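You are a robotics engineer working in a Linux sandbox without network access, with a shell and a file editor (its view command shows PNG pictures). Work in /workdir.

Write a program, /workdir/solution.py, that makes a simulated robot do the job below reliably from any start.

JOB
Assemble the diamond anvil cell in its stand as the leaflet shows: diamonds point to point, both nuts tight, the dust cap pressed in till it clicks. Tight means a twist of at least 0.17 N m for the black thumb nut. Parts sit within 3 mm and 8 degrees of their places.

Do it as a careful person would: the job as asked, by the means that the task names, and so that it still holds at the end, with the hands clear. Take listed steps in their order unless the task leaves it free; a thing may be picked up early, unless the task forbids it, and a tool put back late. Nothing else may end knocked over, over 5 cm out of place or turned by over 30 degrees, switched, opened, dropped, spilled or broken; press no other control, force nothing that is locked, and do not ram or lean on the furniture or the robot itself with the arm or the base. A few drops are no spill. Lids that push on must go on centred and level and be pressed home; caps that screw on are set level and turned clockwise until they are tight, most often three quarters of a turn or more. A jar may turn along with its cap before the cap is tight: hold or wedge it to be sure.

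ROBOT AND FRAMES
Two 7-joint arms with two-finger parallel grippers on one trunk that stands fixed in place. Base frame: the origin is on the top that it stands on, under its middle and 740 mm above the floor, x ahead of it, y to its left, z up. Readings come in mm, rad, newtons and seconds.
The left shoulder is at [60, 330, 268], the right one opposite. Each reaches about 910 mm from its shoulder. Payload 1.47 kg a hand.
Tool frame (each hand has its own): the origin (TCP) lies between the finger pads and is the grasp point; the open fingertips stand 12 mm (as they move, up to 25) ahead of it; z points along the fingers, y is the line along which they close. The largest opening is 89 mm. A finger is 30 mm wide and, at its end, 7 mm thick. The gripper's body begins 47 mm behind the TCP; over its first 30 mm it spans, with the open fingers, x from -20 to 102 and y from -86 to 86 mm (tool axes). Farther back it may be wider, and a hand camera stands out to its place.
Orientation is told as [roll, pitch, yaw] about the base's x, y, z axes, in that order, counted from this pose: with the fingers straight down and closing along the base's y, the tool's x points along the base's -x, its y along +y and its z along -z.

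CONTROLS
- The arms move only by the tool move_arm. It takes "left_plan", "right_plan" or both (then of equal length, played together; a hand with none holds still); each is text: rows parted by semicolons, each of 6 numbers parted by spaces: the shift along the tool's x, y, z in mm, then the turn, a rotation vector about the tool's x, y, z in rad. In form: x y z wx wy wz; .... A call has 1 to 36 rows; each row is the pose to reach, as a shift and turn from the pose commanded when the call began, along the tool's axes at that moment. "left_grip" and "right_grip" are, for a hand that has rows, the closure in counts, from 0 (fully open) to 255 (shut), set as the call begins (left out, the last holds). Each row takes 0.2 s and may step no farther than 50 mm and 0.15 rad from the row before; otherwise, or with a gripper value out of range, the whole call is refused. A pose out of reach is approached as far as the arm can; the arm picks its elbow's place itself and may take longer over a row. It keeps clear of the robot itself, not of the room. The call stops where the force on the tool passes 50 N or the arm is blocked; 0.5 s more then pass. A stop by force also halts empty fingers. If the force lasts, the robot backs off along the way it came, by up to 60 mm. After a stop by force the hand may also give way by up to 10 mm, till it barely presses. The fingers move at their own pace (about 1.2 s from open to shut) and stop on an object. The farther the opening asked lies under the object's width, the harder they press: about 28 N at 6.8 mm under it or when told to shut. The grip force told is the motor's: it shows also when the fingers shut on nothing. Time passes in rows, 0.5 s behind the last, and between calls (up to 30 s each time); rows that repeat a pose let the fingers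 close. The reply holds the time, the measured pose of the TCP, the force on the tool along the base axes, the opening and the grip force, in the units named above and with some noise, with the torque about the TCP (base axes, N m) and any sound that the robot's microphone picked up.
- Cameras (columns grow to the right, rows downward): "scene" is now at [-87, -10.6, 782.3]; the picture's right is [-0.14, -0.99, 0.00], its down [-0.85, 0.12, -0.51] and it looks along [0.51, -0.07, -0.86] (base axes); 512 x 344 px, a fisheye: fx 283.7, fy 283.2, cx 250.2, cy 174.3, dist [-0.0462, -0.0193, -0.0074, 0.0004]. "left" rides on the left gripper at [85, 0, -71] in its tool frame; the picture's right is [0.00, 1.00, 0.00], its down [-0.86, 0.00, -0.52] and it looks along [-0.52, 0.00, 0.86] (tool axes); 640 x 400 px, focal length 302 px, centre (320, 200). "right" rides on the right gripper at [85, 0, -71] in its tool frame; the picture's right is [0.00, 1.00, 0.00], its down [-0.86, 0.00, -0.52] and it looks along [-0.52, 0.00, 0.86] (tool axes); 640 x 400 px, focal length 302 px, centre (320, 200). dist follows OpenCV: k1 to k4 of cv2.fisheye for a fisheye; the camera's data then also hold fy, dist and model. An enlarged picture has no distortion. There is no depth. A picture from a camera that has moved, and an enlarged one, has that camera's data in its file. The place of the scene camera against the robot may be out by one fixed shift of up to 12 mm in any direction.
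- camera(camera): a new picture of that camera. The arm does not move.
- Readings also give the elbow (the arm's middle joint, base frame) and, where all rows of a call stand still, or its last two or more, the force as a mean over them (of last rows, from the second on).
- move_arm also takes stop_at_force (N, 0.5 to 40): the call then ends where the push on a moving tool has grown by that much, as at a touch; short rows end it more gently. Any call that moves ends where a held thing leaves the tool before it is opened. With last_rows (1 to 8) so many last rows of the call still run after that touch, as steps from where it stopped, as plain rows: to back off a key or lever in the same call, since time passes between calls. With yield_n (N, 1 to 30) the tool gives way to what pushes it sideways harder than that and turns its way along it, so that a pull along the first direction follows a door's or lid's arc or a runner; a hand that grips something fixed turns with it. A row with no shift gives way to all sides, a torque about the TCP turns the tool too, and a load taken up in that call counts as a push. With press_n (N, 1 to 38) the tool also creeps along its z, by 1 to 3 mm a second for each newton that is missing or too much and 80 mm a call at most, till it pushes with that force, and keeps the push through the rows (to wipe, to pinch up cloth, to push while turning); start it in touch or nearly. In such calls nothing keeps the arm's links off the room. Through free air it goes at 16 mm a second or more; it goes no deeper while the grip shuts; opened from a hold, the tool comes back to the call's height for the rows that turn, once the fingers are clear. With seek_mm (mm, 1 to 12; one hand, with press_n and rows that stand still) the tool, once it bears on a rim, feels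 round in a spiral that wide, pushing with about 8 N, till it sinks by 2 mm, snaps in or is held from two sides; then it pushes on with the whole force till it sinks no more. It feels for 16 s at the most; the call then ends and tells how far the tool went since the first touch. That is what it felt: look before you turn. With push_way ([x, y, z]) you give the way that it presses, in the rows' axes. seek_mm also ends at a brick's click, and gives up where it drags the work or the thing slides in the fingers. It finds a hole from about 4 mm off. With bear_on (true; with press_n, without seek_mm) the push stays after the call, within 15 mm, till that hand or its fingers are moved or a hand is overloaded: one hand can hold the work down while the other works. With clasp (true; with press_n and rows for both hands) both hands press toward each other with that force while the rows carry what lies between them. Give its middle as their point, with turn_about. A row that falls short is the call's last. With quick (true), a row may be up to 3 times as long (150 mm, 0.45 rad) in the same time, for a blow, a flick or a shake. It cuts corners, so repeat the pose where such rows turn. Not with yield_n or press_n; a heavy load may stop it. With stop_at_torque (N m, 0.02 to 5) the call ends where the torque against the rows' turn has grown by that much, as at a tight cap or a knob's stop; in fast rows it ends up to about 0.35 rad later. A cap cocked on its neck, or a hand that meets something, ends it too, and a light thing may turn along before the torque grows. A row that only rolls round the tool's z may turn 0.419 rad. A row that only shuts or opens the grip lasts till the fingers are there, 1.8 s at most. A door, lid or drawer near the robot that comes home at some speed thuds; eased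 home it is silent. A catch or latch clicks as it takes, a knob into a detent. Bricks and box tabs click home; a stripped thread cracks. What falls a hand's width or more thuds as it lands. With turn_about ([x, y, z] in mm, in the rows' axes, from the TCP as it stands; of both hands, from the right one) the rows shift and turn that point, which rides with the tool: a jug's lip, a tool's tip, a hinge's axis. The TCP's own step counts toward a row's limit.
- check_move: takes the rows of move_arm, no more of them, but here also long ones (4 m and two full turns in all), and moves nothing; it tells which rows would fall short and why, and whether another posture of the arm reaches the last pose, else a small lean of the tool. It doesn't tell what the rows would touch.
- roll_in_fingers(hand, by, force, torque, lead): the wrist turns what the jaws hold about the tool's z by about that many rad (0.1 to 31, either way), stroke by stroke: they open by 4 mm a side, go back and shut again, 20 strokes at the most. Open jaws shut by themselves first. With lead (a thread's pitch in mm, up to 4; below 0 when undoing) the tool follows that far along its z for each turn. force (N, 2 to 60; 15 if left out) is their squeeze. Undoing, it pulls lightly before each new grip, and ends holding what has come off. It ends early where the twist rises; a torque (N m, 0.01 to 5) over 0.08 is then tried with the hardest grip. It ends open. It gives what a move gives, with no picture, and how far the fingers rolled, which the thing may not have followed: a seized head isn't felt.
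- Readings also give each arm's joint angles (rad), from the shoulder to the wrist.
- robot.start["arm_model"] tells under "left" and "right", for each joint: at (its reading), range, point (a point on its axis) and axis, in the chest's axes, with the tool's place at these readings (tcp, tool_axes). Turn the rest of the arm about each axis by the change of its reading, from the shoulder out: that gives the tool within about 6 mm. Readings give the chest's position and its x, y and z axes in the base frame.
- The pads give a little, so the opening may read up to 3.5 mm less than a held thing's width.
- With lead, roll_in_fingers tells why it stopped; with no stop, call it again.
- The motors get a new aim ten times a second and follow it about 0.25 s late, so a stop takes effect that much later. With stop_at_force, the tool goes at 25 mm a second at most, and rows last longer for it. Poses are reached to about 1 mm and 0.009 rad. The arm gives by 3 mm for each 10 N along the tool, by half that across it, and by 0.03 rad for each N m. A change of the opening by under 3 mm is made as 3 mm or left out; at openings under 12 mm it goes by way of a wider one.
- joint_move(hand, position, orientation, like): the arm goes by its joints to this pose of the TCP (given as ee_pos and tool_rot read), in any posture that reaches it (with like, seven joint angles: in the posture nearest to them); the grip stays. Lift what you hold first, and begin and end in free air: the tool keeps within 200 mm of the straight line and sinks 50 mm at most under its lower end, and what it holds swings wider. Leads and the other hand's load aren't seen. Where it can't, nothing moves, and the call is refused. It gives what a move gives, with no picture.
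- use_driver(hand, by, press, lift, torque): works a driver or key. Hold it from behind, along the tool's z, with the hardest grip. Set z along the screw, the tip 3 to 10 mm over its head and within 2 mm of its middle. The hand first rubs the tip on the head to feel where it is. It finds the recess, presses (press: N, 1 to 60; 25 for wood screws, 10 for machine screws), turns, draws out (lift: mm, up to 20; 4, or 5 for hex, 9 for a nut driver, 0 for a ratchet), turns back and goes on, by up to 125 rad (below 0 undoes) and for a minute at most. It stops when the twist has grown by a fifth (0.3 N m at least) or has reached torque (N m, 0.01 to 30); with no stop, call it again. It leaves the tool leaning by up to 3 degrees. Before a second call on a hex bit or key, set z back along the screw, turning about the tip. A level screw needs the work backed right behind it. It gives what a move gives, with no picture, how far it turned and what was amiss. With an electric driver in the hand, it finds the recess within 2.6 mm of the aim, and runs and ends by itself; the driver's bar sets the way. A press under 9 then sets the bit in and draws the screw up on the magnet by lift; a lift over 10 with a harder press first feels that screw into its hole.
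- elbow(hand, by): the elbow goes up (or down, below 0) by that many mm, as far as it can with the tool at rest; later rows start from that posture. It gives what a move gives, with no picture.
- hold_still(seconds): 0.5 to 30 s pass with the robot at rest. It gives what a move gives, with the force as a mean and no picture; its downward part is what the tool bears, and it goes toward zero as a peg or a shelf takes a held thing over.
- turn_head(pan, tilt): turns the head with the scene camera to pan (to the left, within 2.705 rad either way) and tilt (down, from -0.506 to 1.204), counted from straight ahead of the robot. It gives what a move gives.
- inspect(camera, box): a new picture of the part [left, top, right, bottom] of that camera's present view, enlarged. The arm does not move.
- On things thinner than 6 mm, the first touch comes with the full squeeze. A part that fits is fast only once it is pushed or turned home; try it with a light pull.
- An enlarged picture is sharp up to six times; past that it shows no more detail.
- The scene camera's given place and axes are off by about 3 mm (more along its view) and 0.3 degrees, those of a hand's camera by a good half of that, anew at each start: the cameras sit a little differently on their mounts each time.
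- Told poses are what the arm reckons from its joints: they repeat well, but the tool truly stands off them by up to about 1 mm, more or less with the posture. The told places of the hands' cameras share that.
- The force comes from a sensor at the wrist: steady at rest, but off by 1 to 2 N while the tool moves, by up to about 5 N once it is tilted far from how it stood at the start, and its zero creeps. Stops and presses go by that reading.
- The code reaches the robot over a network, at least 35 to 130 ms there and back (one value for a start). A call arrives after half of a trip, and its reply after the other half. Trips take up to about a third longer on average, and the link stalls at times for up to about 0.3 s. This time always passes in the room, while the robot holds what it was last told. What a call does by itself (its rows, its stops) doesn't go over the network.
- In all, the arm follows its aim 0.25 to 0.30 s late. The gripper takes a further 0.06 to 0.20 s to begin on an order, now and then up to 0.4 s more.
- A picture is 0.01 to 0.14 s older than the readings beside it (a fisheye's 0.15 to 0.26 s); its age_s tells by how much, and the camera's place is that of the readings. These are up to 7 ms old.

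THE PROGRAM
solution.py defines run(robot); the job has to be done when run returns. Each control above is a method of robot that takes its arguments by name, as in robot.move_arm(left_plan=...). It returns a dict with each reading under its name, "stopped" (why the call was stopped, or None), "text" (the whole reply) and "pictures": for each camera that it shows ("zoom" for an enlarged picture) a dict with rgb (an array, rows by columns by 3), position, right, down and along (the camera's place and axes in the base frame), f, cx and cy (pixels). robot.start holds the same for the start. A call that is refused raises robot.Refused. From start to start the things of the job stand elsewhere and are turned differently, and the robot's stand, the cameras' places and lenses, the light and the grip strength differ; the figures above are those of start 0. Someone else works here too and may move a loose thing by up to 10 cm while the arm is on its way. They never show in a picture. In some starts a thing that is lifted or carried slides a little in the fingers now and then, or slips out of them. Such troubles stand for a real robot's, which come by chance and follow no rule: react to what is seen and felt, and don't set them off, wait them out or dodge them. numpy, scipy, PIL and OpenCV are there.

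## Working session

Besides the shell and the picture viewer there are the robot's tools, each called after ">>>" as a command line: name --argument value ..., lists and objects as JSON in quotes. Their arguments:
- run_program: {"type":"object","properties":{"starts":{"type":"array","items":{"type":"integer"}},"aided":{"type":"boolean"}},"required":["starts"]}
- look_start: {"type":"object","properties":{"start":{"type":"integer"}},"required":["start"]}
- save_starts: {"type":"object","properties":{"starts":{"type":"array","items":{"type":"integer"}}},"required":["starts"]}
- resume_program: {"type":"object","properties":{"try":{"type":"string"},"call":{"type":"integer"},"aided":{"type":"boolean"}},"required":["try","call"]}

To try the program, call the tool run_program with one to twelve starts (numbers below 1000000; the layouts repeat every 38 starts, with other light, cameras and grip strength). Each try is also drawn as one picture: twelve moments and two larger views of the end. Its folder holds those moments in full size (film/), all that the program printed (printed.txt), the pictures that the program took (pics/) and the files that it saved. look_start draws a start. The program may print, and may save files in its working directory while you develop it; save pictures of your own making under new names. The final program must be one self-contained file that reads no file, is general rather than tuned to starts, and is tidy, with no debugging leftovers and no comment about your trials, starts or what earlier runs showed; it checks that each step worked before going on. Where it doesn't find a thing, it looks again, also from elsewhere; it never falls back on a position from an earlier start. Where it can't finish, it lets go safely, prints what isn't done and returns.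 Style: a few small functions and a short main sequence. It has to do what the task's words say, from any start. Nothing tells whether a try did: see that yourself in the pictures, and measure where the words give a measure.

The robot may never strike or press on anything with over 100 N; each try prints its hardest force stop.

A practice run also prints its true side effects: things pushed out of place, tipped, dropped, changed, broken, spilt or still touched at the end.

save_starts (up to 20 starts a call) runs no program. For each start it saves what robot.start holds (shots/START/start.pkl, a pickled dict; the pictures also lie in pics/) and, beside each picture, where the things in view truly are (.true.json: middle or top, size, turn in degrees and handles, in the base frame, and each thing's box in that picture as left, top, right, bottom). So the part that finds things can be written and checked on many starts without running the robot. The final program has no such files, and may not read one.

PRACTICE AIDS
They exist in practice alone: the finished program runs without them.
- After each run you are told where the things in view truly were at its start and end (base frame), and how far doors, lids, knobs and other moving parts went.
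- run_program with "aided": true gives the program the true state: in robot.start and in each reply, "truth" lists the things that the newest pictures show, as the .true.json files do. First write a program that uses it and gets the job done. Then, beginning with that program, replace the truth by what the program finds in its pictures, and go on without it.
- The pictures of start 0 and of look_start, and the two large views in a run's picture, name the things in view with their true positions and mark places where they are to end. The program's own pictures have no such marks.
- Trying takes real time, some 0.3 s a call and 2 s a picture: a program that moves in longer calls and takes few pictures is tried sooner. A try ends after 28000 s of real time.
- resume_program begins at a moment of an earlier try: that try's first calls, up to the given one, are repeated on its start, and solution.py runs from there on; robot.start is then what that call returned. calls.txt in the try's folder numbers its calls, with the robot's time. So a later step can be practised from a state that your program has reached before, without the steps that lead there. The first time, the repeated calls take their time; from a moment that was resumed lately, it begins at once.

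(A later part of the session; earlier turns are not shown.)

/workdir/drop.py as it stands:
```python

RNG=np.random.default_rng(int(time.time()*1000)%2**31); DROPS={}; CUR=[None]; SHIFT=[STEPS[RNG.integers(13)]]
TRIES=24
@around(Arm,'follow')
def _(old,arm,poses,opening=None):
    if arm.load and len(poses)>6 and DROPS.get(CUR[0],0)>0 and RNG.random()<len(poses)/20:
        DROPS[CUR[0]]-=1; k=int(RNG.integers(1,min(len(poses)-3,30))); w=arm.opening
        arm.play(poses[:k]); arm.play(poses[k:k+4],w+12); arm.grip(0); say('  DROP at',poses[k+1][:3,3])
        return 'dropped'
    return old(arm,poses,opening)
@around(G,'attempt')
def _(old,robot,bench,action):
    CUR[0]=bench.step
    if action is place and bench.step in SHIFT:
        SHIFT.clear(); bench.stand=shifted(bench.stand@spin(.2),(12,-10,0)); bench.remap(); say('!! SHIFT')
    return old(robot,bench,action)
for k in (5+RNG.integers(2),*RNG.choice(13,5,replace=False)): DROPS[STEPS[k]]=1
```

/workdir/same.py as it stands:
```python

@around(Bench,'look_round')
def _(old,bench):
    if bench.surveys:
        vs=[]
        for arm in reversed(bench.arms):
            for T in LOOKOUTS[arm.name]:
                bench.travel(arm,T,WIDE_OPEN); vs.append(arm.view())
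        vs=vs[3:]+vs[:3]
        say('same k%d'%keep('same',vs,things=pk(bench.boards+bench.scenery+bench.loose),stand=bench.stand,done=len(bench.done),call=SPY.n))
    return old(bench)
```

>>> run_program --starts '[114,115,116,117,118,119,120,121,122,123,124,125]' --aided true

```text
start 114: the program ran to its end; ended at 2414 s after 1170 calls; force stops 0; side effects: none; picture: runs/042_start114/film.png
truly, at the start (base frame, mm): blue loading stand middle [307.0, -47.0, 13.0], turned -21.0 degrees; studded platen middle [245.0, 227.0, 38.0], turned 2.0 degrees; drilled platen middle [254.0, 141.0, 14.0], turned -177.0 degrees; diamond anvil middle [344.0, -237.0, 18.0], turned 89.0 degrees; copper gasket ring middle [268.0, -243.0, 15.0], turned -58.0 degrees; guide pin middle [401.0, -189.0, 38.0], turned 89.0 degrees; blue spring stack middle [450.0, -151.0, 5.0], turned -3.0 degrees; guide pin middle [400.0, -237.0, 38.0], turned 89.0 degrees; blue spring stack middle [358.0, -296.0, 13.0], turned 104.0 degrees; black thumb nut middle [444.0, -359.0, 9.0], turned -132.0 degrees; black thumb nut middle [444.0, -313.0, 9.0], turned 9.0 degrees; anvil cell leaflet middle [599.0, -12.0, 133.0], turned -90.0 degrees; anvil board middle [336.0, -261.0, 11.0], turned -91.0 degrees; platen board middle [355.0, 136.0, 4.0], turned -87.0 degrees; lint-free cloth middle [358.0, -584.0, 111.0], its own corners [[453.0, -649.0, 111.0], [424.0, -495.0, 112.0], [269.0, -521.0, 113.0], [298.0, -675.0, 111.0]], 100% lying open; sponge middle [552.0, -588.0, 126.0]
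truly, at the end (base frame, mm): blue loading stand middle [307.0, -48.0, 13.0], turned -21.0 degrees; studded platen middle [307.0, -47.0, 57.0], turned -21.0 degrees; drilled platen middle [308.0, -47.0, 71.0], turned 159.0 degrees; guide pin middle [328.0, -38.0, 52.0], turned 24.0 degrees; blue spring stack middle [340.0, -59.0, 82.0], turned 34.0 degrees; guide pin middle [286.0, -57.0, 52.0], turned 73.0 degrees; blue spring stack middle [276.0, -35.0, 82.0], turned 22.0 degrees; black thumb nut middle [276.0, -35.0, 94.0], turned -82.0 degrees; black thumb nut middle [339.0, -59.0, 94.0], turned -71.0 degrees; red dust cap middle [308.0, -47.0, 81.0], turned 149.0 degrees; lint-free cloth middle [358.0, -584.0, 111.0], its own corners [[453.0, -649.0, 111.0], [424.0, -495.0, 112.0], [269.0, -521.0, 113.0], [298.0, -675.0, 111.0]], 100% lying open; blue lab t-shirt middle [530.0, 350.0, 48.0], its own corners (two of the hem, then the upper outer ends) [[523.0, 444.0, 8.0], [549.0, 340.0, 6.0], [402.0, 432.0, 16.0], [591.0, 419.0, 5.0]], the middle of its top edge [497.0, 240.0, 8.0], 12% lying open; sponge middle [552.0, -588.0, 126.0]; laundry basket middle [508.0, 342.0, 45.0], turned 179.0 degrees; platen board middle [355.0, 137.0, 4.0], turned -87.0 degrees; lint-free cloth middle [356.0, -784.0, 111.0], its own corners [[442.0, -860.0, 114.0], [432.0, -703.0, 111.0], [275.0, -710.0, 112.0], [285.0, -867.0, 111.0]], 100% lying open

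start 115: the program ran to its end; ended at 3589 s after 1720 calls; force stops 0; side effects: none; picture: runs/042_start115/film.png
truly, at the start (base frame, mm): blue loading stand middle [344.0, 4.0, 13.0], turned -6.0 degrees; brass rocker middle [244.0, -205.0, 14.0], turned 43.0 degrees; diamond anvil middle [326.0, -166.0, 16.0], turned 90.0 degrees; studded platen middle [377.0, 152.0, 46.0], turned 90.0 degrees; drilled platen middle [208.0, 127.0, 12.0], turned -99.0 degrees; diamond anvil middle [326.0, -214.0, 18.0], turned 90.0 degrees; copper gasket ring middle [207.0, -127.0, 7.0], turned 134.0 degrees; guide pin middle [382.0, -166.0, 38.0], turned 90.0 degrees; guide pin middle [382.0, -214.0, 38.0], turned 90.0 degrees; blue spring stack middle [428.0, -231.0, 7.0], turned -94.0 degrees; black thumb nut middle [382.0, -262.0, 16.0], turned 90.0 degrees; black thumb nut middle [406.0, -107.0, 8.0], turned -166.0 degrees; sponge middle [538.0, -563.0, 126.0]; lint-free cloth middle [344.0, -561.0, 111.0], its own corners [[439.0, -625.0, 111.0], [409.0, -471.0, 112.0], [254.0, -499.0, 113.0], [284.0, -653.0, 111.0]], 100% lying open; anvil board middle [318.0, -238.0, 11.0], turned -90.0 degrees; platen board middle [319.0, 152.0, 4.0], turned -90.0 degrees
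truly, at the end (base frame, mm): blue loading stand middle [344.0, 4.0, 13.0], turned -6.0 degrees; studded platen middle [344.0, 5.0, 57.0], turned 174.0 degrees; drilled platen middle [345.0, 5.0, 71.0], turned -7.0 degrees; diamond anvil middle [345.0, 5.0, 60.0], turned 54.0 degrees; guide pin middle [326.0, -10.0, 52.0], turned -176.0 degrees; blue spring stack middle [310.0, 8.0, 82.0], turned 127.0 degrees; guide pin middle [363.0, 19.0, 52.0], turned 73.0 degrees; blue spring stack middle [378.0, 1.0, 82.0], turned 95.0 degrees; black thumb nut middle [378.0, 1.0, 94.0], turned 10.0 degrees; black thumb nut middle [311.0, 8.0, 94.0], turned 87.0 degrees; red dust cap middle [345.0, 5.0, 81.0], turned 110.0 degrees; lint-free cloth middle [344.0, -561.0, 111.0], its own corners [[439.0, -625.0, 111.0], [409.0, -471.0, 112.0], [254.0, -499.0, 113.0], [284.0, -653.0, 111.0]], 100% lying open; sponge middle [538.0, -563.0, 126.0]; blue lab t-shirt middle [507.0, 375.0, 48.0], its own corners (two of the hem, then the upper outer ends) [[499.0, 469.0, 8.0], [526.0, 364.0, 6.0], [377.0, 455.0, 16.0], [567.0, 444.0, 5.0]], the middle of its top edge [474.0, 264.0, 8.0], 12% lying open; laundry basket middle [484.0, 367.0, 45.0], turned 180.0 degrees; platen board middle [319.0, 152.0, 4.0], turned -90.0 degrees

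start 116: the program ran to its end; ended at 2625 s after 1275 calls; force stops 0; side effects: none; picture: runs/042_start116/film.png
truly, at the start (base frame, mm): blue loading stand middle [203.0, -51.0, 13.0], turned 19.0 degrees; studded platen middle [275.0, 156.0, 46.0], turned -88.0 degrees; drilled platen middle [177.0, 176.0, 12.0], turned 41.0 degrees; copper gasket ring middle [156.0, -210.0, 15.0], turned 3.0 degrees; guide pin middle [317.0, -193.0, 38.0], turned 84.0 degrees; blue spring stack middle [363.0, -294.0, 5.0], turned 154.0 degrees; guide pin middle [312.0, -241.0, 38.0], turned 84.0 degrees; black thumb nut middle [349.0, -369.0, 8.0], turned -84.0 degrees; black thumb nut middle [281.0, -338.0, 16.0], turned 98.0 degrees; anvil cell leaflet middle [520.0, -81.0, 133.0], turned -89.0 degrees; sponge middle [433.0, -604.0, 126.0]; sponge middle [543.0, -614.0, 126.0]; lint-free cloth middle [241.0, -583.0, 111.0], its own corners [[329.0, -656.0, 111.0], [314.0, -499.0, 112.0], [157.0, -512.0, 113.0], [172.0, -668.0, 111.0]], 100% lying open; platen board middle [293.0, 118.0, 4.0], turned -94.0 degrees; anvil board middle [246.0, -259.0, 11.0], turned -96.0 degrees; service report middle [463.0, -808.0, 110.0], its own corners [[359.0, -732.0, 110.0], [358.0, -880.0, 110.0], [568.0, -883.0, 110.0], [569.0, -735.0, 111.0]], 100% lying open
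truly, at the end (base frame, mm): blue loading stand middle [203.0, -51.0, 13.0], turned 19.0 degrees; brass rocker middle [204.0, -51.0, 33.0], turned 40.0 degrees; studded platen middle [204.0, -51.0, 57.0], turned 19.0 degrees; drilled platen middle [204.0, -51.0, 71.0], turned -162.0 degrees; diamond anvil middle [204.0, -51.0, 60.0], turned -179.0 degrees; guide pin middle [214.0, -30.0, 52.0], turned -173.0 degrees; blue spring stack middle [171.0, -61.0, 82.0], turned -28.0 degrees; guide pin middle [194.0, -72.0, 52.0], turned 64.0 degrees; blue spring stack middle [236.0, -40.0, 82.0], turned 169.0 degrees; black thumb nut middle [236.0, -40.0, 94.0], turned 161.0 degrees; black thumb nut middle [172.0, -62.0, 94.0], turned -54.0 degrees; red dust cap middle [204.0, -51.0, 81.0], turned -178.0 degrees; sponge middle [433.0, -604.0, 126.0]; lint-free cloth middle [241.0, -583.0, 111.0], its own corners [[329.0, -656.0, 111.0], [314.0, -499.0, 112.0], [157.0, -512.0, 113.0], [172.0, -668.0, 111.0]], 100% lying open; blue lab t-shirt middle [493.0, 333.0, 48.0], its own corners (two of the hem, then the upper outer ends) [[495.0, 428.0, 8.0], [511.0, 321.0, 6.0], [372.0, 426.0, 16.0], [560.0, 396.0, 5.0]], the middle of its top edge [450.0, 226.0, 8.0], 12% lying open; laundry basket middle [470.0, 327.0, 45.0], turned 174.0 degrees

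start 117: the program ran to its end; ended at 2883 s after 1473 calls; force stops 0; side effects: none; picture: runs/042_start117/film.png
truly, at the start (base frame, mm): blue loading stand middle [352.0, -5.0, 13.0], turned -103.0 degrees; diamond anvil middle [324.0, -119.0, 8.0], turned 49.0 degrees; studded platen middle [301.0, 171.0, 46.0], turned 70.0 degrees; drilled platen middle [188.0, 115.0, 14.0], turned 151.0 degrees; diamond anvil middle [312.0, -207.0, 18.0], turned 91.0 degrees; guide pin middle [367.0, -158.0, 38.0], turned 91.0 degrees; blue spring stack middle [412.0, -288.0, 9.0], turned -82.0 degrees; guide pin middle [368.0, -206.0, 38.0], turned 91.0 degrees; blue spring stack middle [416.0, -324.0, 5.0], turned 1.0 degrees; black thumb nut middle [321.0, -316.0, 16.0], turned 110.0 degrees; black thumb nut middle [371.0, -121.0, 10.0], turned 2.0 degrees; anvil cell leaflet middle [587.0, 17.0, 133.0], turned -89.0 degrees; anvil board middle [305.0, -231.0, 11.0], turned -89.0 degrees; platen board middle [285.0, 165.0, 4.0], turned -83.0 degrees; lint-free cloth middle [337.0, -554.0, 111.0], its own corners [[433.0, -616.0, 111.0], [399.0, -462.0, 112.0], [245.0, -493.0, 113.0], [279.0, -646.0, 111.0]], 100% lying open; blue lab t-shirt middle [481.0, 386.0, 48.0], its own corners (two of the hem, then the upper outer ends) [[472.0, 479.0, 8.0], [501.0, 375.0, 6.0], [350.0, 463.0, 16.0], [540.0, 456.0, 5.0]], the middle of its top edge [451.0, 274.0, 8.0], 12% lying open
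truly, at the end (base frame, mm): blue loading stand middle [352.0, -5.0, 13.0], turned -103.0 degrees; studded platen middle [352.0, -4.0, 57.0], turned 77.0 degrees; drilled platen middle [352.0, -4.0, 71.0], turned -103.0 degrees; diamond anvil middle [352.0, -4.0, 60.0], turned 156.0 degrees; guide pin middle [340.0, 16.0, 52.0], turned -107.0 degrees; blue spring stack middle [359.0, 28.0, 82.0], turned 118.0 degrees; guide pin middle [364.0, -24.0, 52.0], turned 117.0 degrees; blue spring stack middle [344.0, -38.0, 82.0], turned -42.0 degrees; black thumb nut middle [360.0, 29.0, 94.0], turned 146.0 degrees; black thumb nut middle [345.0, -37.0, 94.0], turned -92.0 degrees; red dust cap middle [352.0, -4.0, 81.0], turned 132.0 degrees; lint-free cloth middle [337.0, -554.0, 111.0], its own corners [[433.0, -616.0, 111.0], [399.0, -462.0, 112.0], [245.0, -493.0, 113.0], [279.0, -646.0, 111.0]], 100% lying open; blue lab t-shirt middle [481.0, 386.0, 48.0], its own corners (two of the hem, then the upper outer ends) [[472.0, 479.0, 8.0], [501.0, 375.0, 6.0], [350.0, 463.0, 16.0], [540.0, 456.0, 5.0]], the middle of its top edge [451.0, 274.0, 8.0], 12% lying open; sponge middle [530.0, -552.0, 126.0]; laundry basket middle [459.0, 377.0, 45.0], turned -179.0 degrees; platen board middle [285.0, 166.0, 4.0], turned -83.0 degrees

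start 118: the program ran to its end; ended at 2898 s after 1620 calls; force stops 0; side effects: none; picture: runs/042_start118/film.png
truly, at the start (base frame, mm): blue loading stand middle [263.0, -98.0, 13.0], turned 2.0 degrees; diamond anvil middle [286.0, -231.0, 16.0], turned -4.0 degrees; studded platen middle [334.0, 72.0, 46.0], turned -59.0 degrees; drilled platen middle [188.0, 37.0, 14.0], turned 77.0 degrees; guide pin middle [331.0, -217.0, 38.0], turned 88.0 degrees; guide pin middle [329.0, -265.0, 38.0], turned 88.0 degrees; blue spring stack middle [335.0, -350.0, 13.0], turned -25.0 degrees; black thumb nut middle [374.0, -278.0, 9.0], turned 139.0 degrees; black thumb nut middle [366.0, -200.0, 16.0], turned -121.0 degrees; anvil cell leaflet middle [535.0, -41.0, 133.0], turned -91.0 degrees; sponge middle [473.0, -619.0, 126.0]; lint-free cloth middle [280.0, -611.0, 111.0], its own corners [[373.0, -678.0, 111.0], [347.0, -523.0, 112.0], [192.0, -546.0, 113.0], [217.0, -701.0, 111.0]], 100% lying open; sponge middle [583.0, -623.0, 126.0]; platen board middle [281.0, 98.0, 4.0], turned -94.0 degrees; anvil board middle [264.0, -287.0, 11.0], turned -92.0 degrees; lint-free cloth middle [273.0, -811.0, 111.0], its own corners [[357.0, -888.0, 114.0], [351.0, -731.0, 111.0], [194.0, -735.0, 112.0], [200.0, -892.0, 111.0]], 100% lying open
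truly, at the end (base frame, mm): blue loading stand middle [262.0, -98.0, 13.0], turned 2.0 degrees; brass rocker middle [262.0, -97.0, 33.0], turned -121.0 degrees; diamond anvil middle [262.0, -97.0, 44.0], turned 1.0 degrees; studded platen middle [262.0, -98.0, 57.0], turned 2.0 degrees; drilled platen middle [274.0, -22.0, 6.0], turned -179.0 degrees; diamond anvil middle [262.0, -97.0, 61.0], turned 36.0 degrees; copper gasket ring middle [262.0, -97.0, 52.0], turned -136.0 degrees; guide pin middle [278.0, -81.0, 52.0], turned -179.0 degrees; blue spring stack middle [245.0, -337.0, 13.0], turned 56.0 degrees; guide pin middle [246.0, -115.0, 52.0], turned -90.0 degrees; blue spring stack middle [335.0, -350.0, 13.0], turned -25.0 degrees; black thumb nut middle [374.0, -278.0, 9.0], turned 139.0 degrees; black thumb nut middle [366.0, -200.0, 16.0], turned -121.0 degrees; red dust cap middle [189.0, -368.0, 17.0], turned 5.0 degrees; lint-free cloth middle [280.0, -611.0, 111.0], its own corners [[373.0, -678.0, 111.0], [347.0, -523.0, 112.0], [192.0, -546.0, 113.0], [217.0, -701.0, 111.0]], 100% lying open; sponge middle [473.0, -619.0, 126.0]

start 119: the program ran to its end; ended at 2408 s after 1173 calls; force stops 0; side effects: none; picture: runs/042_start119/film.png
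truly, at the start (base frame, mm): blue loading stand middle [326.0, -126.0, 13.0], turned -130.0 degrees; diamond anvil middle [294.0, -257.0, 16.0], turned 87.0 degrees; studded platen middle [366.0, 75.0, 46.0], turned -166.0 degrees; drilled platen middle [220.0, 55.0, 14.0], turned 27.0 degrees; diamond anvil middle [291.0, -305.0, 18.0], turned 87.0 degrees; copper gasket ring middle [300.0, -343.0, 15.0], turned -32.0 degrees; guide pin middle [350.0, -260.0, 38.0], turned 87.0 degrees; blue spring stack middle [389.0, -316.0, 9.0], turned 92.0 degrees; guide pin middle [347.0, -308.0, 38.0], turned 87.0 degrees; blue spring stack middle [294.0, -410.0, 13.0], turned -106.0 degrees; black thumb nut middle [386.0, -409.0, 9.0], turned 130.0 degrees; black thumb nut middle [400.0, -360.0, 12.0], turned 90.0 degrees; anvil cell leaflet middle [541.0, -136.0, 133.0], turned -92.0 degrees; sponge middle [483.0, -665.0, 126.0]; lint-free cloth middle [290.0, -652.0, 111.0], its own corners [[381.0, -722.0, 111.0], [359.0, -566.0, 112.0], [203.0, -585.0, 113.0], [225.0, -741.0, 111.0]], 100% lying open; platen board middle [301.0, 60.0, 4.0], turned -94.0 degrees
truly, at the end (base frame, mm): blue loading stand middle [326.0, -125.0, 13.0], turned -130.0 degrees; brass rocker middle [327.0, -124.0, 33.0], turned -169.0 degrees; studded platen middle [327.0, -125.0, 57.0], turned 50.0 degrees; drilled platen middle [327.0, -124.0, 71.0], turned -130.0 degrees; guide pin middle [325.0, -101.0, 52.0], turned -159.0 degrees; blue spring stack middle [349.0, -99.0, 82.0], turned -29.0 degrees; guide pin middle [329.0, -148.0, 52.0], turned 114.0 degrees; blue spring stack middle [305.0, -150.0, 82.0], turned 15.0 degrees; black thumb nut middle [349.0, -99.0, 94.0],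 turned 135.0 degrees; black thumb nut middle [305.0, -151.0, 94.0], turned 12.0 degrees; red dust cap middle [327.0, -124.0, 81.0], turned 56.0 degrees; lint-free cloth middle [290.0, -652.0, 111.0], its own corners [[381.0, -722.0, 111.0], [359.0, -566.0, 112.0], [203.0, -585.0, 113.0], [225.0, -741.0, 111.0]], 100% lying open; blue lab t-shirt middle [503.0, 274.0, 48.0], its own corners (two of the hem, then the upper outer ends) [[500.0, 368.0, 8.0], [521.0, 262.0, 6.0], [378.0, 361.0, 16.0], [567.0, 339.0, 5.0]], the middle of its top edge [464.0, 165.0, 8.0], 12% lying open; sponge middle [483.0, -665.0, 126.0]; laundry basket middle [480.0, 267.0, 45.0], turned 177.0 degrees; anvil board middle [282.0, -328.0, 11.0], turned -93.0 degrees

start 120: the program ran to its end; ended at 2114 s after 1079 calls; force stops 0; side effects: none; picture: runs/042_start120/film.png
truly, at the start (base frame, mm): blue loading stand middle [275.0, -48.0, 13.0], turned 38.0 degrees; brass rocker middle [287.0, -170.0, 14.0], turned -31.0 degrees; diamond anvil middle [307.0, -207.0, 16.0], turned 142.0 degrees; studded platen middle [346.0, 142.0, 46.0], turned 100.0 degrees; drilled platen middle [270.0, 152.0, 14.0], turned 117.0 degrees; diamond anvil middle [357.0, -237.0, 18.0], turned 97.0 degrees; copper gasket ring middle [269.0, -278.0, 15.0], turned -126.0 degrees; guide pin middle [406.0, -182.0, 38.0], turned 97.0 degrees; blue spring stack middle [464.0, -264.0, 7.0], turned -68.0 degrees; guide pin middle [412.0, -230.0, 38.0], turned 97.0 degrees; blue spring stack middle [396.0, -136.0, 5.0], turned 78.0 degrees; black thumb nut middle [381.0, -342.0, 16.0], turned 34.0 degrees; black thumb nut middle [457.0, -340.0, 16.0], turned 178.0 degrees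; lint-free cloth middle [387.0, -574.0, 111.0], its own corners [[486.0, -633.0, 111.0], [447.0, -481.0, 112.0], [294.0, -517.0, 113.0], [333.0, -669.0, 111.0]], 100% lying open; anvil cell leaflet middle [615.0, -30.0, 133.0], turned -86.0 degrees; sponge middle [581.0, -566.0, 126.0]
truly, at the end (base frame, mm): blue loading stand middle [275.0, -48.0, 13.0], turned 38.0 degrees; studded platen middle [275.0, -49.0, 57.0], turned 38.0 degrees; drilled platen middle [276.0, -49.0, 72.0], turned -141.0 degrees; guide pin middle [278.0, -25.0, 52.0], turned -175.0 degrees; blue spring stack middle [302.0, -27.0, 82.0], turned 21.0 degrees; black thumb nut middle [395.0, -20.0, 11.0], turned -121.0 degrees; black thumb nut middle [302.0, -28.0, 94.0], turned -148.0 degrees; platen board middle [289.0, 133.0, 4.0], turned -80.0 degrees; anvil cell leaflet middle [615.0, -30.0, 133.0], turned -86.0 degrees; anvil board middle [352.0, -262.0, 11.0], turned -83.0 degrees; blue lab t-shirt middle [497.0, 369.0, 48.0], its own corners (two of the hem, then the upper outer ends) [[484.0, 463.0, 8.0], [517.0, 360.0, 6.0], [364.0, 442.0, 16.0], [553.0, 442.0, 5.0]], the middle of its top edge [471.0, 257.0, 8.0], 12% lying open; laundry basket middle [475.0, 360.0, 45.0], turned -177.0 degrees
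CRASH

start 121: the program ran to its end; ended at 2528 s after 1259 calls; force stops 0; side effects: none; picture: runs/042_start121/film.png
truly, at the start (base frame, mm): blue loading stand middle [335.0, -44.0, 13.0], turned -16.0 degrees; brass rocker middle [233.0, -223.0, 14.0], turned -2.0 degrees; studded platen middle [381.0, 83.0, 46.0], turned 166.0 degrees; drilled platen middle [272.0, 159.0, 14.0], turned -147.0 degrees; diamond anvil middle [340.0, -228.0, 18.0], turned 88.0 degrees; copper gasket ring middle [229.0, -164.0, 13.0], turned 45.0 degrees; guide pin middle [398.0, -181.0, 38.0], turned 88.0 degrees; blue spring stack middle [409.0, -158.0, 13.0], turned 175.0 degrees; guide pin middle [396.0, -229.0, 38.0], turned 88.0 degrees; blue spring stack middle [312.0, -346.0, 13.0], turned 177.0 degrees; black thumb nut middle [368.0, -301.0, 16.0], turned -14.0 degrees; black thumb nut middle [439.0, -330.0, 9.0], turned -65.0 degrees; red dust cap middle [162.0, -241.0, 9.0], turned -30.0 degrees; anvil cell leaflet middle [567.0, -61.0, 133.0], turned -95.0 degrees; lint-free cloth middle [348.0, -575.0, 111.0], its own corners [[441.0, -642.0, 111.0], [415.0, -487.0, 112.0], [260.0, -510.0, 113.0], [286.0, -665.0, 111.0]], 100% lying open; anvil board middle [331.0, -251.0, 11.0], turned -92.0 degrees
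truly, at the end (base frame, mm): blue loading stand middle [335.0, -44.0, 13.0], turned -16.0 degrees; studded platen middle [336.0, -44.0, 57.0], turned 164.0 degrees; drilled platen middle [336.0, -43.0, 71.0], turned -16.0 degrees; diamond anvil middle [336.0, -43.0, 60.0], turned 47.0 degrees; guide pin middle [356.0, -33.0, 52.0], turned 165.0 degrees; blue spring stack middle [369.0, -53.0, 82.0], turned 107.0 degrees; guide pin middle [316.0, -55.0, 52.0], turned -56.0 degrees; blue spring stack middle [303.0, -34.0, 82.0], turned -70.0 degrees; black thumb nut middle [368.0, -53.0, 94.0], turned -9.0 degrees; black thumb nut middle [303.0, -34.0, 94.0], turned -115.0 degrees; red dust cap middle [336.0, -43.0, 81.0], turned -95.0 degrees; lint-free cloth middle [348.0, -575.0, 111.0], its own corners [[441.0, -642.0, 111.0], [415.0, -487.0, 112.0], [260.0, -510.0, 113.0], [286.0, -665.0, 111.0]], 100% lying open; sponge middle [542.0, -583.0, 126.0]; blue lab t-shirt middle [537.0, 356.0, 48.0], its own corners (two of the hem, then the upper outer ends) [[532.0, 450.0, 8.0], [556.0, 345.0, 6.0], [410.0, 440.0, 16.0], [599.0, 424.0, 5.0]], the middle of its top edge [501.0, 246.0, 8.0], 12% lying open; laundry basket middle [514.0, 349.0, 45.0], turned 178.0 degrees; platen board middle [326.0, 147.0, 4.0], turned -92.0 degrees

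start 122: the program ran to its end; ended at 1157 s after 657 calls; force stops 0; side effects: none; picture: runs/042_start122/film.png
truly, at the start (base frame, mm): blue loading stand middle [307.0, -45.0, 13.0], turned -176.0 degrees; diamond anvil middle [287.0, -167.0, 8.0], turned 173.0 degrees; studded platen middle [366.0, 147.0, 46.0], turned 147.0 degrees; drilled platen middle [212.0, 129.0, 14.0], turned -150.0 degrees; copper gasket ring middle [188.0, -213.0, 15.0], turned 64.0 degrees; guide pin middle [339.0, -212.0, 38.0], turned 84.0 degrees; blue spring stack middle [366.0, -388.0, 7.0], turned -115.0 degrees; guide pin middle [335.0, -260.0, 38.0], turned 84.0 degrees; blue spring stack middle [319.0, -171.0, 5.0], turned -161.0 degrees; black thumb nut middle [351.0, -296.0, 16.0], turned 82.0 degrees; black thumb nut middle [325.0, -355.0, 16.0], turned 84.0 degrees; anvil cell leaflet middle [537.0, -116.0, 133.0], turned -88.0 degrees; sponge middle [455.0, -622.0, 126.0]; anvil board middle [269.0, -277.0, 11.0], turned -96.0 degrees; lint-free cloth middle [263.0, -601.0, 111.0], its own corners [[351.0, -674.0, 111.0], [336.0, -518.0, 112.0], [179.0, -530.0, 113.0], [194.0, -687.0, 111.0]], 100% lying open; sponge middle [565.0, -633.0, 126.0]
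truly, at the end (base frame, mm): blue loading stand middle [307.0, -45.0, 13.0], turned -176.0 degrees; brass rocker middle [307.0, -45.0, 33.0], turned 31.0 degrees; studded platen middle [307.0, -45.0, 57.0], turned -176.0 degrees; drilled platen middle [212.0, 129.0, 14.0], turned -150.0 degrees; diamond anvil middle [307.0, -45.0, 61.0], turned 73.0 degrees; copper gasket ring middle [307.0, -45.0, 52.0], turned 21.0 degrees; guide pin middle [271.0, -57.0, 61.0], turned 58.0 degrees; blue spring stack middle [366.0, -388.0, 7.0], turned -115.0 degrees; guide pin middle [335.0, -260.0, 38.0], turned 84.0 degrees; blue spring stack middle [319.0, -171.0, 5.0], turned -161.0 degrees; black thumb nut middle [351.0, -296.0, 16.0], turned 82.0 degrees; black thumb nut middle [325.0, -355.0, 16.0], turned 84.0 degrees; red dust cap middle [189.0, -390.0, 9.0], turned 174.0 degrees; lint-free cloth middle [263.0, -601.0, 111.0], its own corners [[351.0, -674.0, 111.0], [336.0, -518.0, 112.0], [179.0, -530.0, 113.0], [194.0, -687.0, 111.0]], 100% lying open; sponge middle [455.0, -622.0, 126.0]; sponge middle [565.0, -633.0, 126.0]

start 123: the program ran to its end; ended at 2411 s after 1189 calls; force stops 0; side effects: none; picture: runs/042_start123/film.png
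truly, at the start (base frame, mm): blue loading stand middle [342.0, -96.0, 13.0], turned 50.0 degrees; diamond anvil middle [280.0, -203.0, 8.0], turned -118.0 degrees; studded platen middle [199.0, 151.0, 46.0], turned 11.0 degrees; drilled platen middle [204.0, 21.0, 13.0], turned -4.0 degrees; diamond anvil middle [271.0, -292.0, 18.0], turned 84.0 degrees; copper gasket ring middle [271.0, -240.0, 15.0], turned 162.0 degrees; guide pin middle [331.0, -250.0, 38.0], turned 84.0 degrees; blue spring stack middle [361.0, -429.0, 5.0], turned -101.0 degrees; guide pin middle [326.0, -297.0, 38.0], turned 84.0 degrees; black thumb nut middle [361.0, -285.0, 16.0], turned -78.0 degrees; black thumb nut middle [283.0, -353.0, 16.0], turned 37.0 degrees; anvil cell leaflet middle [539.0, -109.0, 133.0], turned -95.0 degrees; sponge middle [445.0, -661.0, 126.0]; lint-free cloth middle [253.0, -639.0, 111.0], its own corners [[341.0, -712.0, 111.0], [326.0, -556.0, 112.0], [170.0, -568.0, 113.0], [184.0, -724.0, 111.0]], 100% lying open; sponge middle [555.0, -672.0, 126.0]; platen board middle [293.0, 83.0, 4.0], turned -94.0 degrees
truly, at the end (base frame, mm): blue loading stand middle [342.0, -96.0, 13.0], turned 50.0 degrees; brass rocker middle [342.0, -96.0, 33.0], turned -43.0 degrees; diamond anvil middle [342.0, -96.0, 44.0], turned -164.0 degrees; studded platen middle [342.0, -96.0, 57.0], turned 50.0 degrees; drilled platen middle [203.0, 10.0, 11.0], turned -4.0 degrees; diamond anvil middle [342.0, -97.0, 61.0], turned 69.0 degrees; copper gasket ring middle [342.0, -96.0, 52.0], turned 170.0 degrees; guide pin middle [316.0, 5.0, 4.0], turned 71.0 degrees; blue spring stack middle [361.0, -429.0, 5.0], turned -101.0 degrees; guide pin middle [326.0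, -297.0, 38.0], turned 84.0 degrees; blue spring stack middle [236.0, -404.0, 13.0], turned 51.0 degrees; black thumb nut middle [361.0, -285.0, 16.0], turned -78.0 degrees; black thumb nut middle [283.0, -353.0, 16.0], turned 37.0 degrees; red dust cap middle [191.0, -352.0, 17.0], turned 178.0 degrees; lint-free cloth middle [253.0, -639.0, 111.0], its own corners [[341.0, -712.0, 111.0], [326.0, -556.0, 112.0], [170.0, -568.0, 113.0], [184.0, -724.0, 111.0]], 100% lying open; sponge middle [445.0, -661.0, 126.0]

start 124: the program ran to its end; ended at 2890 s after 1417 calls; force stops 0; side effects: none; picture: runs/042_start124/film.png
truly, at the start (base frame, mm): blue loading stand middle [262.0, -57.0, 13.0], turned 115.0 degrees; studded platen middle [361.0, 97.0, 46.0], turned -170.0 degrees; drilled platen middle [216.0, 209.0, 13.0], turned -67.0 degrees; diamond anvil middle [307.0, -237.0, 18.0], turned 89.0 degrees; copper gasket ring middle [189.0, -280.0, 11.0], turned -132.0 degrees; guide pin middle [363.0, -189.0, 38.0], turned 89.0 degrees; blue spring stack middle [348.0, -293.0, 13.0], turned 54.0 degrees; guide pin middle [363.0, -237.0, 38.0], turned 89.0 degrees; blue spring stack middle [307.0, -320.0, 13.0], turned 50.0 degrees; black thumb nut middle [406.0, -354.0, 9.0], turned -27.0 degrees; black thumb nut middle [393.0, -301.0, 16.0], turned 37.0 degrees; lint-free cloth middle [321.0, -584.0, 111.0], its own corners [[416.0, -649.0, 111.0], [387.0, -495.0, 112.0], [232.0, -521.0, 113.0], [261.0, -675.0, 111.0]], 100% lying open; sponge middle [515.0, -588.0, 126.0]; anvil cell leaflet middle [584.0, -38.0, 133.0], turned -94.0 degrees; sponge middle [625.0, -589.0, 126.0]; anvil board middle [299.0, -261.0, 11.0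], turned -91.0 degrees
truly, at the end (base frame, mm): blue loading stand middle [262.0, -57.0, 13.0], turned 115.0 degrees; brass rocker middle [262.0, -57.0, 33.0], turned -134.0 degrees; diamond anvil middle [263.0, -57.0, 44.0], turned 168.0 degrees; studded platen middle [262.0, -57.0, 57.0], turned 115.0 degrees; drilled platen middle [216.0, 209.0, 13.0], turned -67.0 degrees; diamond anvil middle [263.0, -57.0, 61.0], turned -173.0 degrees; copper gasket ring middle [262.0, -57.0, 52.0], turned -169.0 degrees; blue spring stack middle [348.0, -293.0, 13.0], turned 54.0 degrees; guide pin middle [284.0, -65.0, 52.0], turned 126.0 degrees; blue spring stack middle [307.0, -320.0, 13.0], turned 50.0 degrees; black thumb nut middle [406.0, -354.0, 9.0], turned -27.0 degrees; black thumb nut middle [393.0, -301.0, 16.0], turned 37.0 degrees; red dust cap middle [200.0, -329.0, 17.0], turned 7.0 degrees; lint-free cloth middle [321.0, -584.0, 111.0], its own corners [[416.0, -649.0, 111.0], [387.0, -495.0, 112.0], [232.0, -521.0, 113.0], [261.0, -675.0, 111.0]], 100% lying open; sponge middle [515.0, -588.0, 126.0]; blue lab t-shirt middle [493.0, 350.0, 48.0], its own corners (two of the hem, then the upper outer ends) [[486.0, 444.0, 8.0], [512.0, 340.0, 6.0], [365.0, 432.0, 16.0], [554.0, 419.0, 5.0]], the middle of its top edge [459.0, 240.0, 8.0], 12% lying open

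start 125: the program ran to its end; ended at 2207 s after 1110 calls; force stops 0; side effects: none; picture: runs/042_start125/film.png
truly, at the start (base frame, mm): blue loading stand middle [303.0, -53.0, 13.0], turned 83.0 degrees; studded platen middle [313.0, 135.0, 46.0], turned 109.0 degrees; drilled platen middle [166.0, 151.0, 14.0], turned 147.0 degrees; copper gasket ring middle [236.0, -279.0, 15.0], turned 36.0 degrees; blue spring stack middle [371.0, -371.0, 5.0], turned 177.0 degrees; black thumb nut middle [365.0, -323.0, 12.0], turned 83.0 degrees; black thumb nut middle [364.0, -273.0, 11.0], turned -160.0 degrees; anvil cell leaflet middle [508.0, -22.0, 133.0], turned -96.0 degrees; sponge middle [486.0, -579.0, 126.0]; lint-free cloth middle [293.0, -584.0, 111.0], its own corners [[390.0, -644.0, 111.0], [354.0, -491.0, 112.0], [201.0, -524.0, 113.0], [236.0, -677.0, 111.0]], 100% lying open; sponge middle [596.0, -576.0, 126.0]; anvil board middle [256.0, -261.0, 11.0], turned -88.0 degrees; platen board middle [241.0, 136.0, 4.0], turned -93.0 degrees
truly, at the end (base frame, mm): blue loading stand middle [303.0, -53.0, 13.0], turned 83.0 degrees; brass rocker middle [303.0, -53.0, 33.0], turned -152.0 degrees; studded platen middle [303.0, -53.0, 57.0], turned 83.0 degrees; drilled platen middle [166.0, 151.0, 14.0], turned 147.0 degrees; diamond anvil middle [303.0, -53.0, 61.0], turned 157.0 degrees; copper gasket ring middle [303.0, -53.0, 52.0], turned 119.0 degrees; guide pin middle [400.0, -2.0, 4.0], turned 7.0 degrees; blue spring stack middle [371.0, -371.0, 5.0], turned 177.0 degrees; guide pin middle [319.0, -235.0, 38.0], turned 92.0 degrees; blue spring stack middle [313.0, -327.0, 13.0], turned 148.0 degrees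; black thumb nut middle [365.0, -323.0, 12.0], turned 83.0 degrees; black thumb nut middle [364.0, -273.0, 11.0], turned -160.0 degrees; red dust cap middle [200.0, -401.0, 9.0], turned 72.0 degrees; lint-free cloth middle [293.0, -584.0, 111.0], its own corners [[390.0, -644.0, 111.0], [354.0, -491.0, 112.0], [201.0, -524.0, 113.0], [236.0, -677.0, 111.0]], 100% lying open; blue lab t-shirt middle [424.0, 358.0, 48.0], its own corners (two of the hem, then the upper outer ends) [[413.0, 451.0, 8.0], [444.0, 348.0, 6.0], [292.0, 433.0, 16.0], [482.0, 429.0, 5.0]], the middle of its top edge [395.0, 246.0, 8.0], 12% lying open; laundry basket middle [402.0, 349.0, 45.0], turned -178.0 degrees
```

```bash
cd /workdir; ./rep 042; tail -22 runs/042_start120/log.txt | cut -c1-200
```

```text
042_start114: 3 2 2 2 2 1 1 1 1 1 1 2 1 1 1 2 1 1 1 1 2 3 4 3 2 2 2 1 1  | 0 undone | end t 2413.5 real 3083 cpu 297
042_start115: 2 1 1 2 2 1 1 2 2 1 1 1 1 2 2 1 1 1 1 1 1 1 1 2 2 3 3 5 7 2 5 1 1  | 0 undone | end t 3589.0 real 4329 cpu 558
042_start116: 3 2 2 1 1 2 1 1 2 1 1 2 2 2 3 2 3 6 2 5 1 1  | 0 undone | end t 2625.3 real 3452 cpu 335
042_start117: 3 1 1 2 2 2 2 1 1 2 2 1 1 1 1 1 1 1 1 1 1 1 1 1 1 1 1 1 1 1 1 1 1 1 1 1 1 1 1 2 2 3 2 3 2 3 1 1  | 0 undone | end t 2883.4 real 3454 cpu 324
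042_start118: 3 1 1 2 2 1 1 2 1 1 2 2 2 1 1 1 1 1 2 1 1 1 1 1 1 1 1 1 1 1 1 1 1 1 1 1 1 1 1 1 1 1 1 1 1 1 1 1 1 1 1 1 1 1 1 1 1 1 1 1 1 1 1 1 1 1 1 1  | 9 undone | end t 2898.2 real 3236 cpu 428
042_start119: 3 1 1 3 2 1 1 2 2 1 1 2 2 2 2 5 2 3 2 5 1 1  | 0 undone | end t 2407.7 real 3199 cpu 295
042_start120: 2 2 2 2 1 1 2 1 3 1 1 2 1 1 1 2 1 1 1 1 2 2 4 3 2  | 0 undone | end t 2114.4 real 2657 cpu 304
042_start121: 3 1 1 2 1 1 3 2 2 1 1 2 1 1 1 2 2 6 2 3 2 2 2 1 1  | 0 undone | end t 2527.5 real 3187 cpu 316
042_start122: 3 1 1 2 3 2 2 1 3  | 12 undone | end t 1156.7 real 1538 cpu 182
042_start123: 3 2 2 2 1 1 4 1 1 1 1 1 1 1 1 1 1 1 1 1 1 1 1 1 1 1 1 1 1 1 1 1  | 11 undone | end t 2411.4 real 2995 cpu 554
042_start124: 2 1 1 2 2 1 1 2 2 1 1 2 2 1 1 1 1 1 2 1 1 2 1 1 1 1 1 1 1 1 1 1 1 1 1 1 1 1  | 10 undone | end t 2890.0 real 3363 cpu 629
042_start125: 2 2 1 1 2 2 2 1 1 1 1 1 1 1 1 1 1 1 1 1 1 1 1 1 1 1 1 1 1 1 1 1  | 11 undone | end t 2207.0 real 2708 cpu 484
runs/042_start114: 3 tight, 1 snap, leant 0, thud 0 | 1 studded platen: the left arm dropped;1 guide pin: the right arm dropped;2 guide pin: it has moved in the fingers;1 guide pin: the right arm dropped;1 drilled platen: the left arm dropped;1 spring stack: row 1 steps farther than a row can; nothing moved;1 spring stack: the right arm dropped;1 SHIFT;1 thumb nut: the stand is not
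runs/042_start115: 2 tight, 1 snap, leant 0, thud 1 | 1 brass rocker: the right arm slip;1 copper gasket: the right arm dropped;1 guide pin: the right arm dropped;1 guide pin: the right arm slip;2 guide pin: it is not in sight;1 guide pin: the right arm dropped;1 guide pin: the right arm slip;1 spring stack: the right arm dropped;1 SHIFT;1 spring stack: the stand is not where it wa
runs/042_start116: 3 tight, 1 snap, leant 0, thud 1 | 1 studded platen: the left arm dropped;1 copper gasket: the right arm slip;1 SHIFT;1 diamond anvil: the right arm slip;1 guide pin: the right arm dropped;1 spring stack: the right arm dropped;2 thumb nut: the right arm dropped;1 thumb nut: the right arm slip;1 dust cap: the right arm slip;
runs/042_start117: 3 tight, 1 snap, leant 0, thud 1 | 1 studded platen: the left arm dropped;1 brass rocker: the right arm dropped;1 guide pin: the right arm dropped;1 drilled platen: the left arm dropped;6 drilled platen: the fingers did not get down to it;1 SHIFT;1 spring stack: the stand is not where it was;1 dust cap: the right arm dropped;
runs/042_start118: 0 tight, 0 snap, leant 0, thud 0 | 2 studded platen: the left arm slip;1 brass rocker: it has moved in the fingers;1 copper gasket: the fingers did not close on it;1 SHIFT;1 diamond anvil: the right arm dropped;1 guide pin: the right arm slip;1 guide pin: it is not in sight;1 guide pin: the right arm dropped;1 drilled platen: the left arm dropped;11 drilled plate
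runs/042_start119: 3 tight, 1 snap, leant 0, thud 0 | 1 studded platen: the left arm dropped;1 SHIFT;1 brass rocker: the right arm dropped;1 copper gasket: the right arm dropped;1 guide pin: the right arm dropped;1 spring stack: the right arm dropped;1 spring stack: there is no room for the hand;1 dust cap: the right arm dropped;
runs/042_start120: 0 tight, 0 snap, leant 0, thud 0 | 1 diamond anvil: the right arm dropped;1 diamond anvil: the right arm slip;2 guide pin: the right arm dropped;1 SHIFT;1 drilled platen: the stand is not where it was;1 spring stack: the right arm dropped;1 thumb nut: the right arm dropped;
runs/042_start121: 3 tight, 1 snap, leant 0, thud 0 | 1 studded platen: the left arm dropped;1 brass rocker: the right arm dropped;1 diamond anvil: the right arm dropped;1 guide pin: the right arm dropped;1 SHIFT;1 guide pin: the stand is not where it was;1 spring stack: the right arm dropped;1 spring stack: it is not in sight;1 thumb nut: the right arm dropped;
runs/042_start122: 0 tight, 0 snap, leant 0, thud 0 | 1 studded platen: the left arm dropped;1 brass rocker: the right arm dropped;1 SHIFT;1 guide pin: the stand is not where it was;1 guide pin: the right arm dropped;25 guide pin: the left arm fell short;1 Not done: the hands are not clear;2 Not done: place guide pin;1 Not done: place drilled platen;2 Not done: place spring stack;2
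runs/042_start123: 0 tight, 0 snap, leant 0, thud 0 | 1 studded platen: the left arm dropped;1 SHIFT;1 diamond anvil: the right arm dropped;1 guide pin: the right arm dropped;11 guide pin: the fingers did not get down to it;2 Not done: place guide pin;1 Not done: place drilled platen;2 Not done: place spring stack;2 Not done: place thumb nut;2 Not done: tighten thumb nut;1 Not done
runs/042_start124: 0 tight, 0 snap, leant 0, thud 1 | 1 brass rocker: the fingers did not close on it;1 copper gasket: the right arm dropped;1 guide pin: the right arm dropped;2 guide pin: it is not in sight;2 guide pin: the fingers did not close on it;3 guide pin: it is not in sight;5 guide pin: the fingers did not close on it;1 Not done: place guide pin;1 Not done: place drilled 
runs/042_start125: 0 tight, 0 snap, leant 0, thud 0 | 1 diamond anvil: the fingers did not close on it;1 guide pin: the right arm dropped;5 guide pin: the fingers did not close on it;5 guide pin: the fingers did not get down to it;1 guide pin: the fingers did not close on it;2 Not done: place guide pin;1 Not done: place drilled platen;2 Not done: place spring stack;2 Not done: plac
                      ~^^^^^^^^^^^^
  File "solution.py", line 1623, in _
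    return old(robot,bench,action)
  File "solution.py", line 1557, in <lambda>
    new=lambda *a,**k:f(old,*a,**k)
                      ~^^^^^^^^^^^^
  File "solution.py", line 1600, in _
    return old(robot,bench,act)
  File "solution.py", line 1492, in attempt
    action(bench)
    ~~~~~~^^^^^^^
  File "solution.py", line 1599, in act
    return action(bench)
  File "solution.py", line 1447, in place
    (insert if direct else set_down)(bench, arm)
    ~~~~~~~~~~~~~~~~~~~~~~~~~~~~~~~~^^^^^^^^^^^^
  File "solution.py", line 1397, in insert
    solid = arm.load.solid
            ^^^^^^^^^^^^^^
AttributeError: 'NoneType' object has no attribute 'solid'

end t 2114.4 real 2657 cpu 304
```

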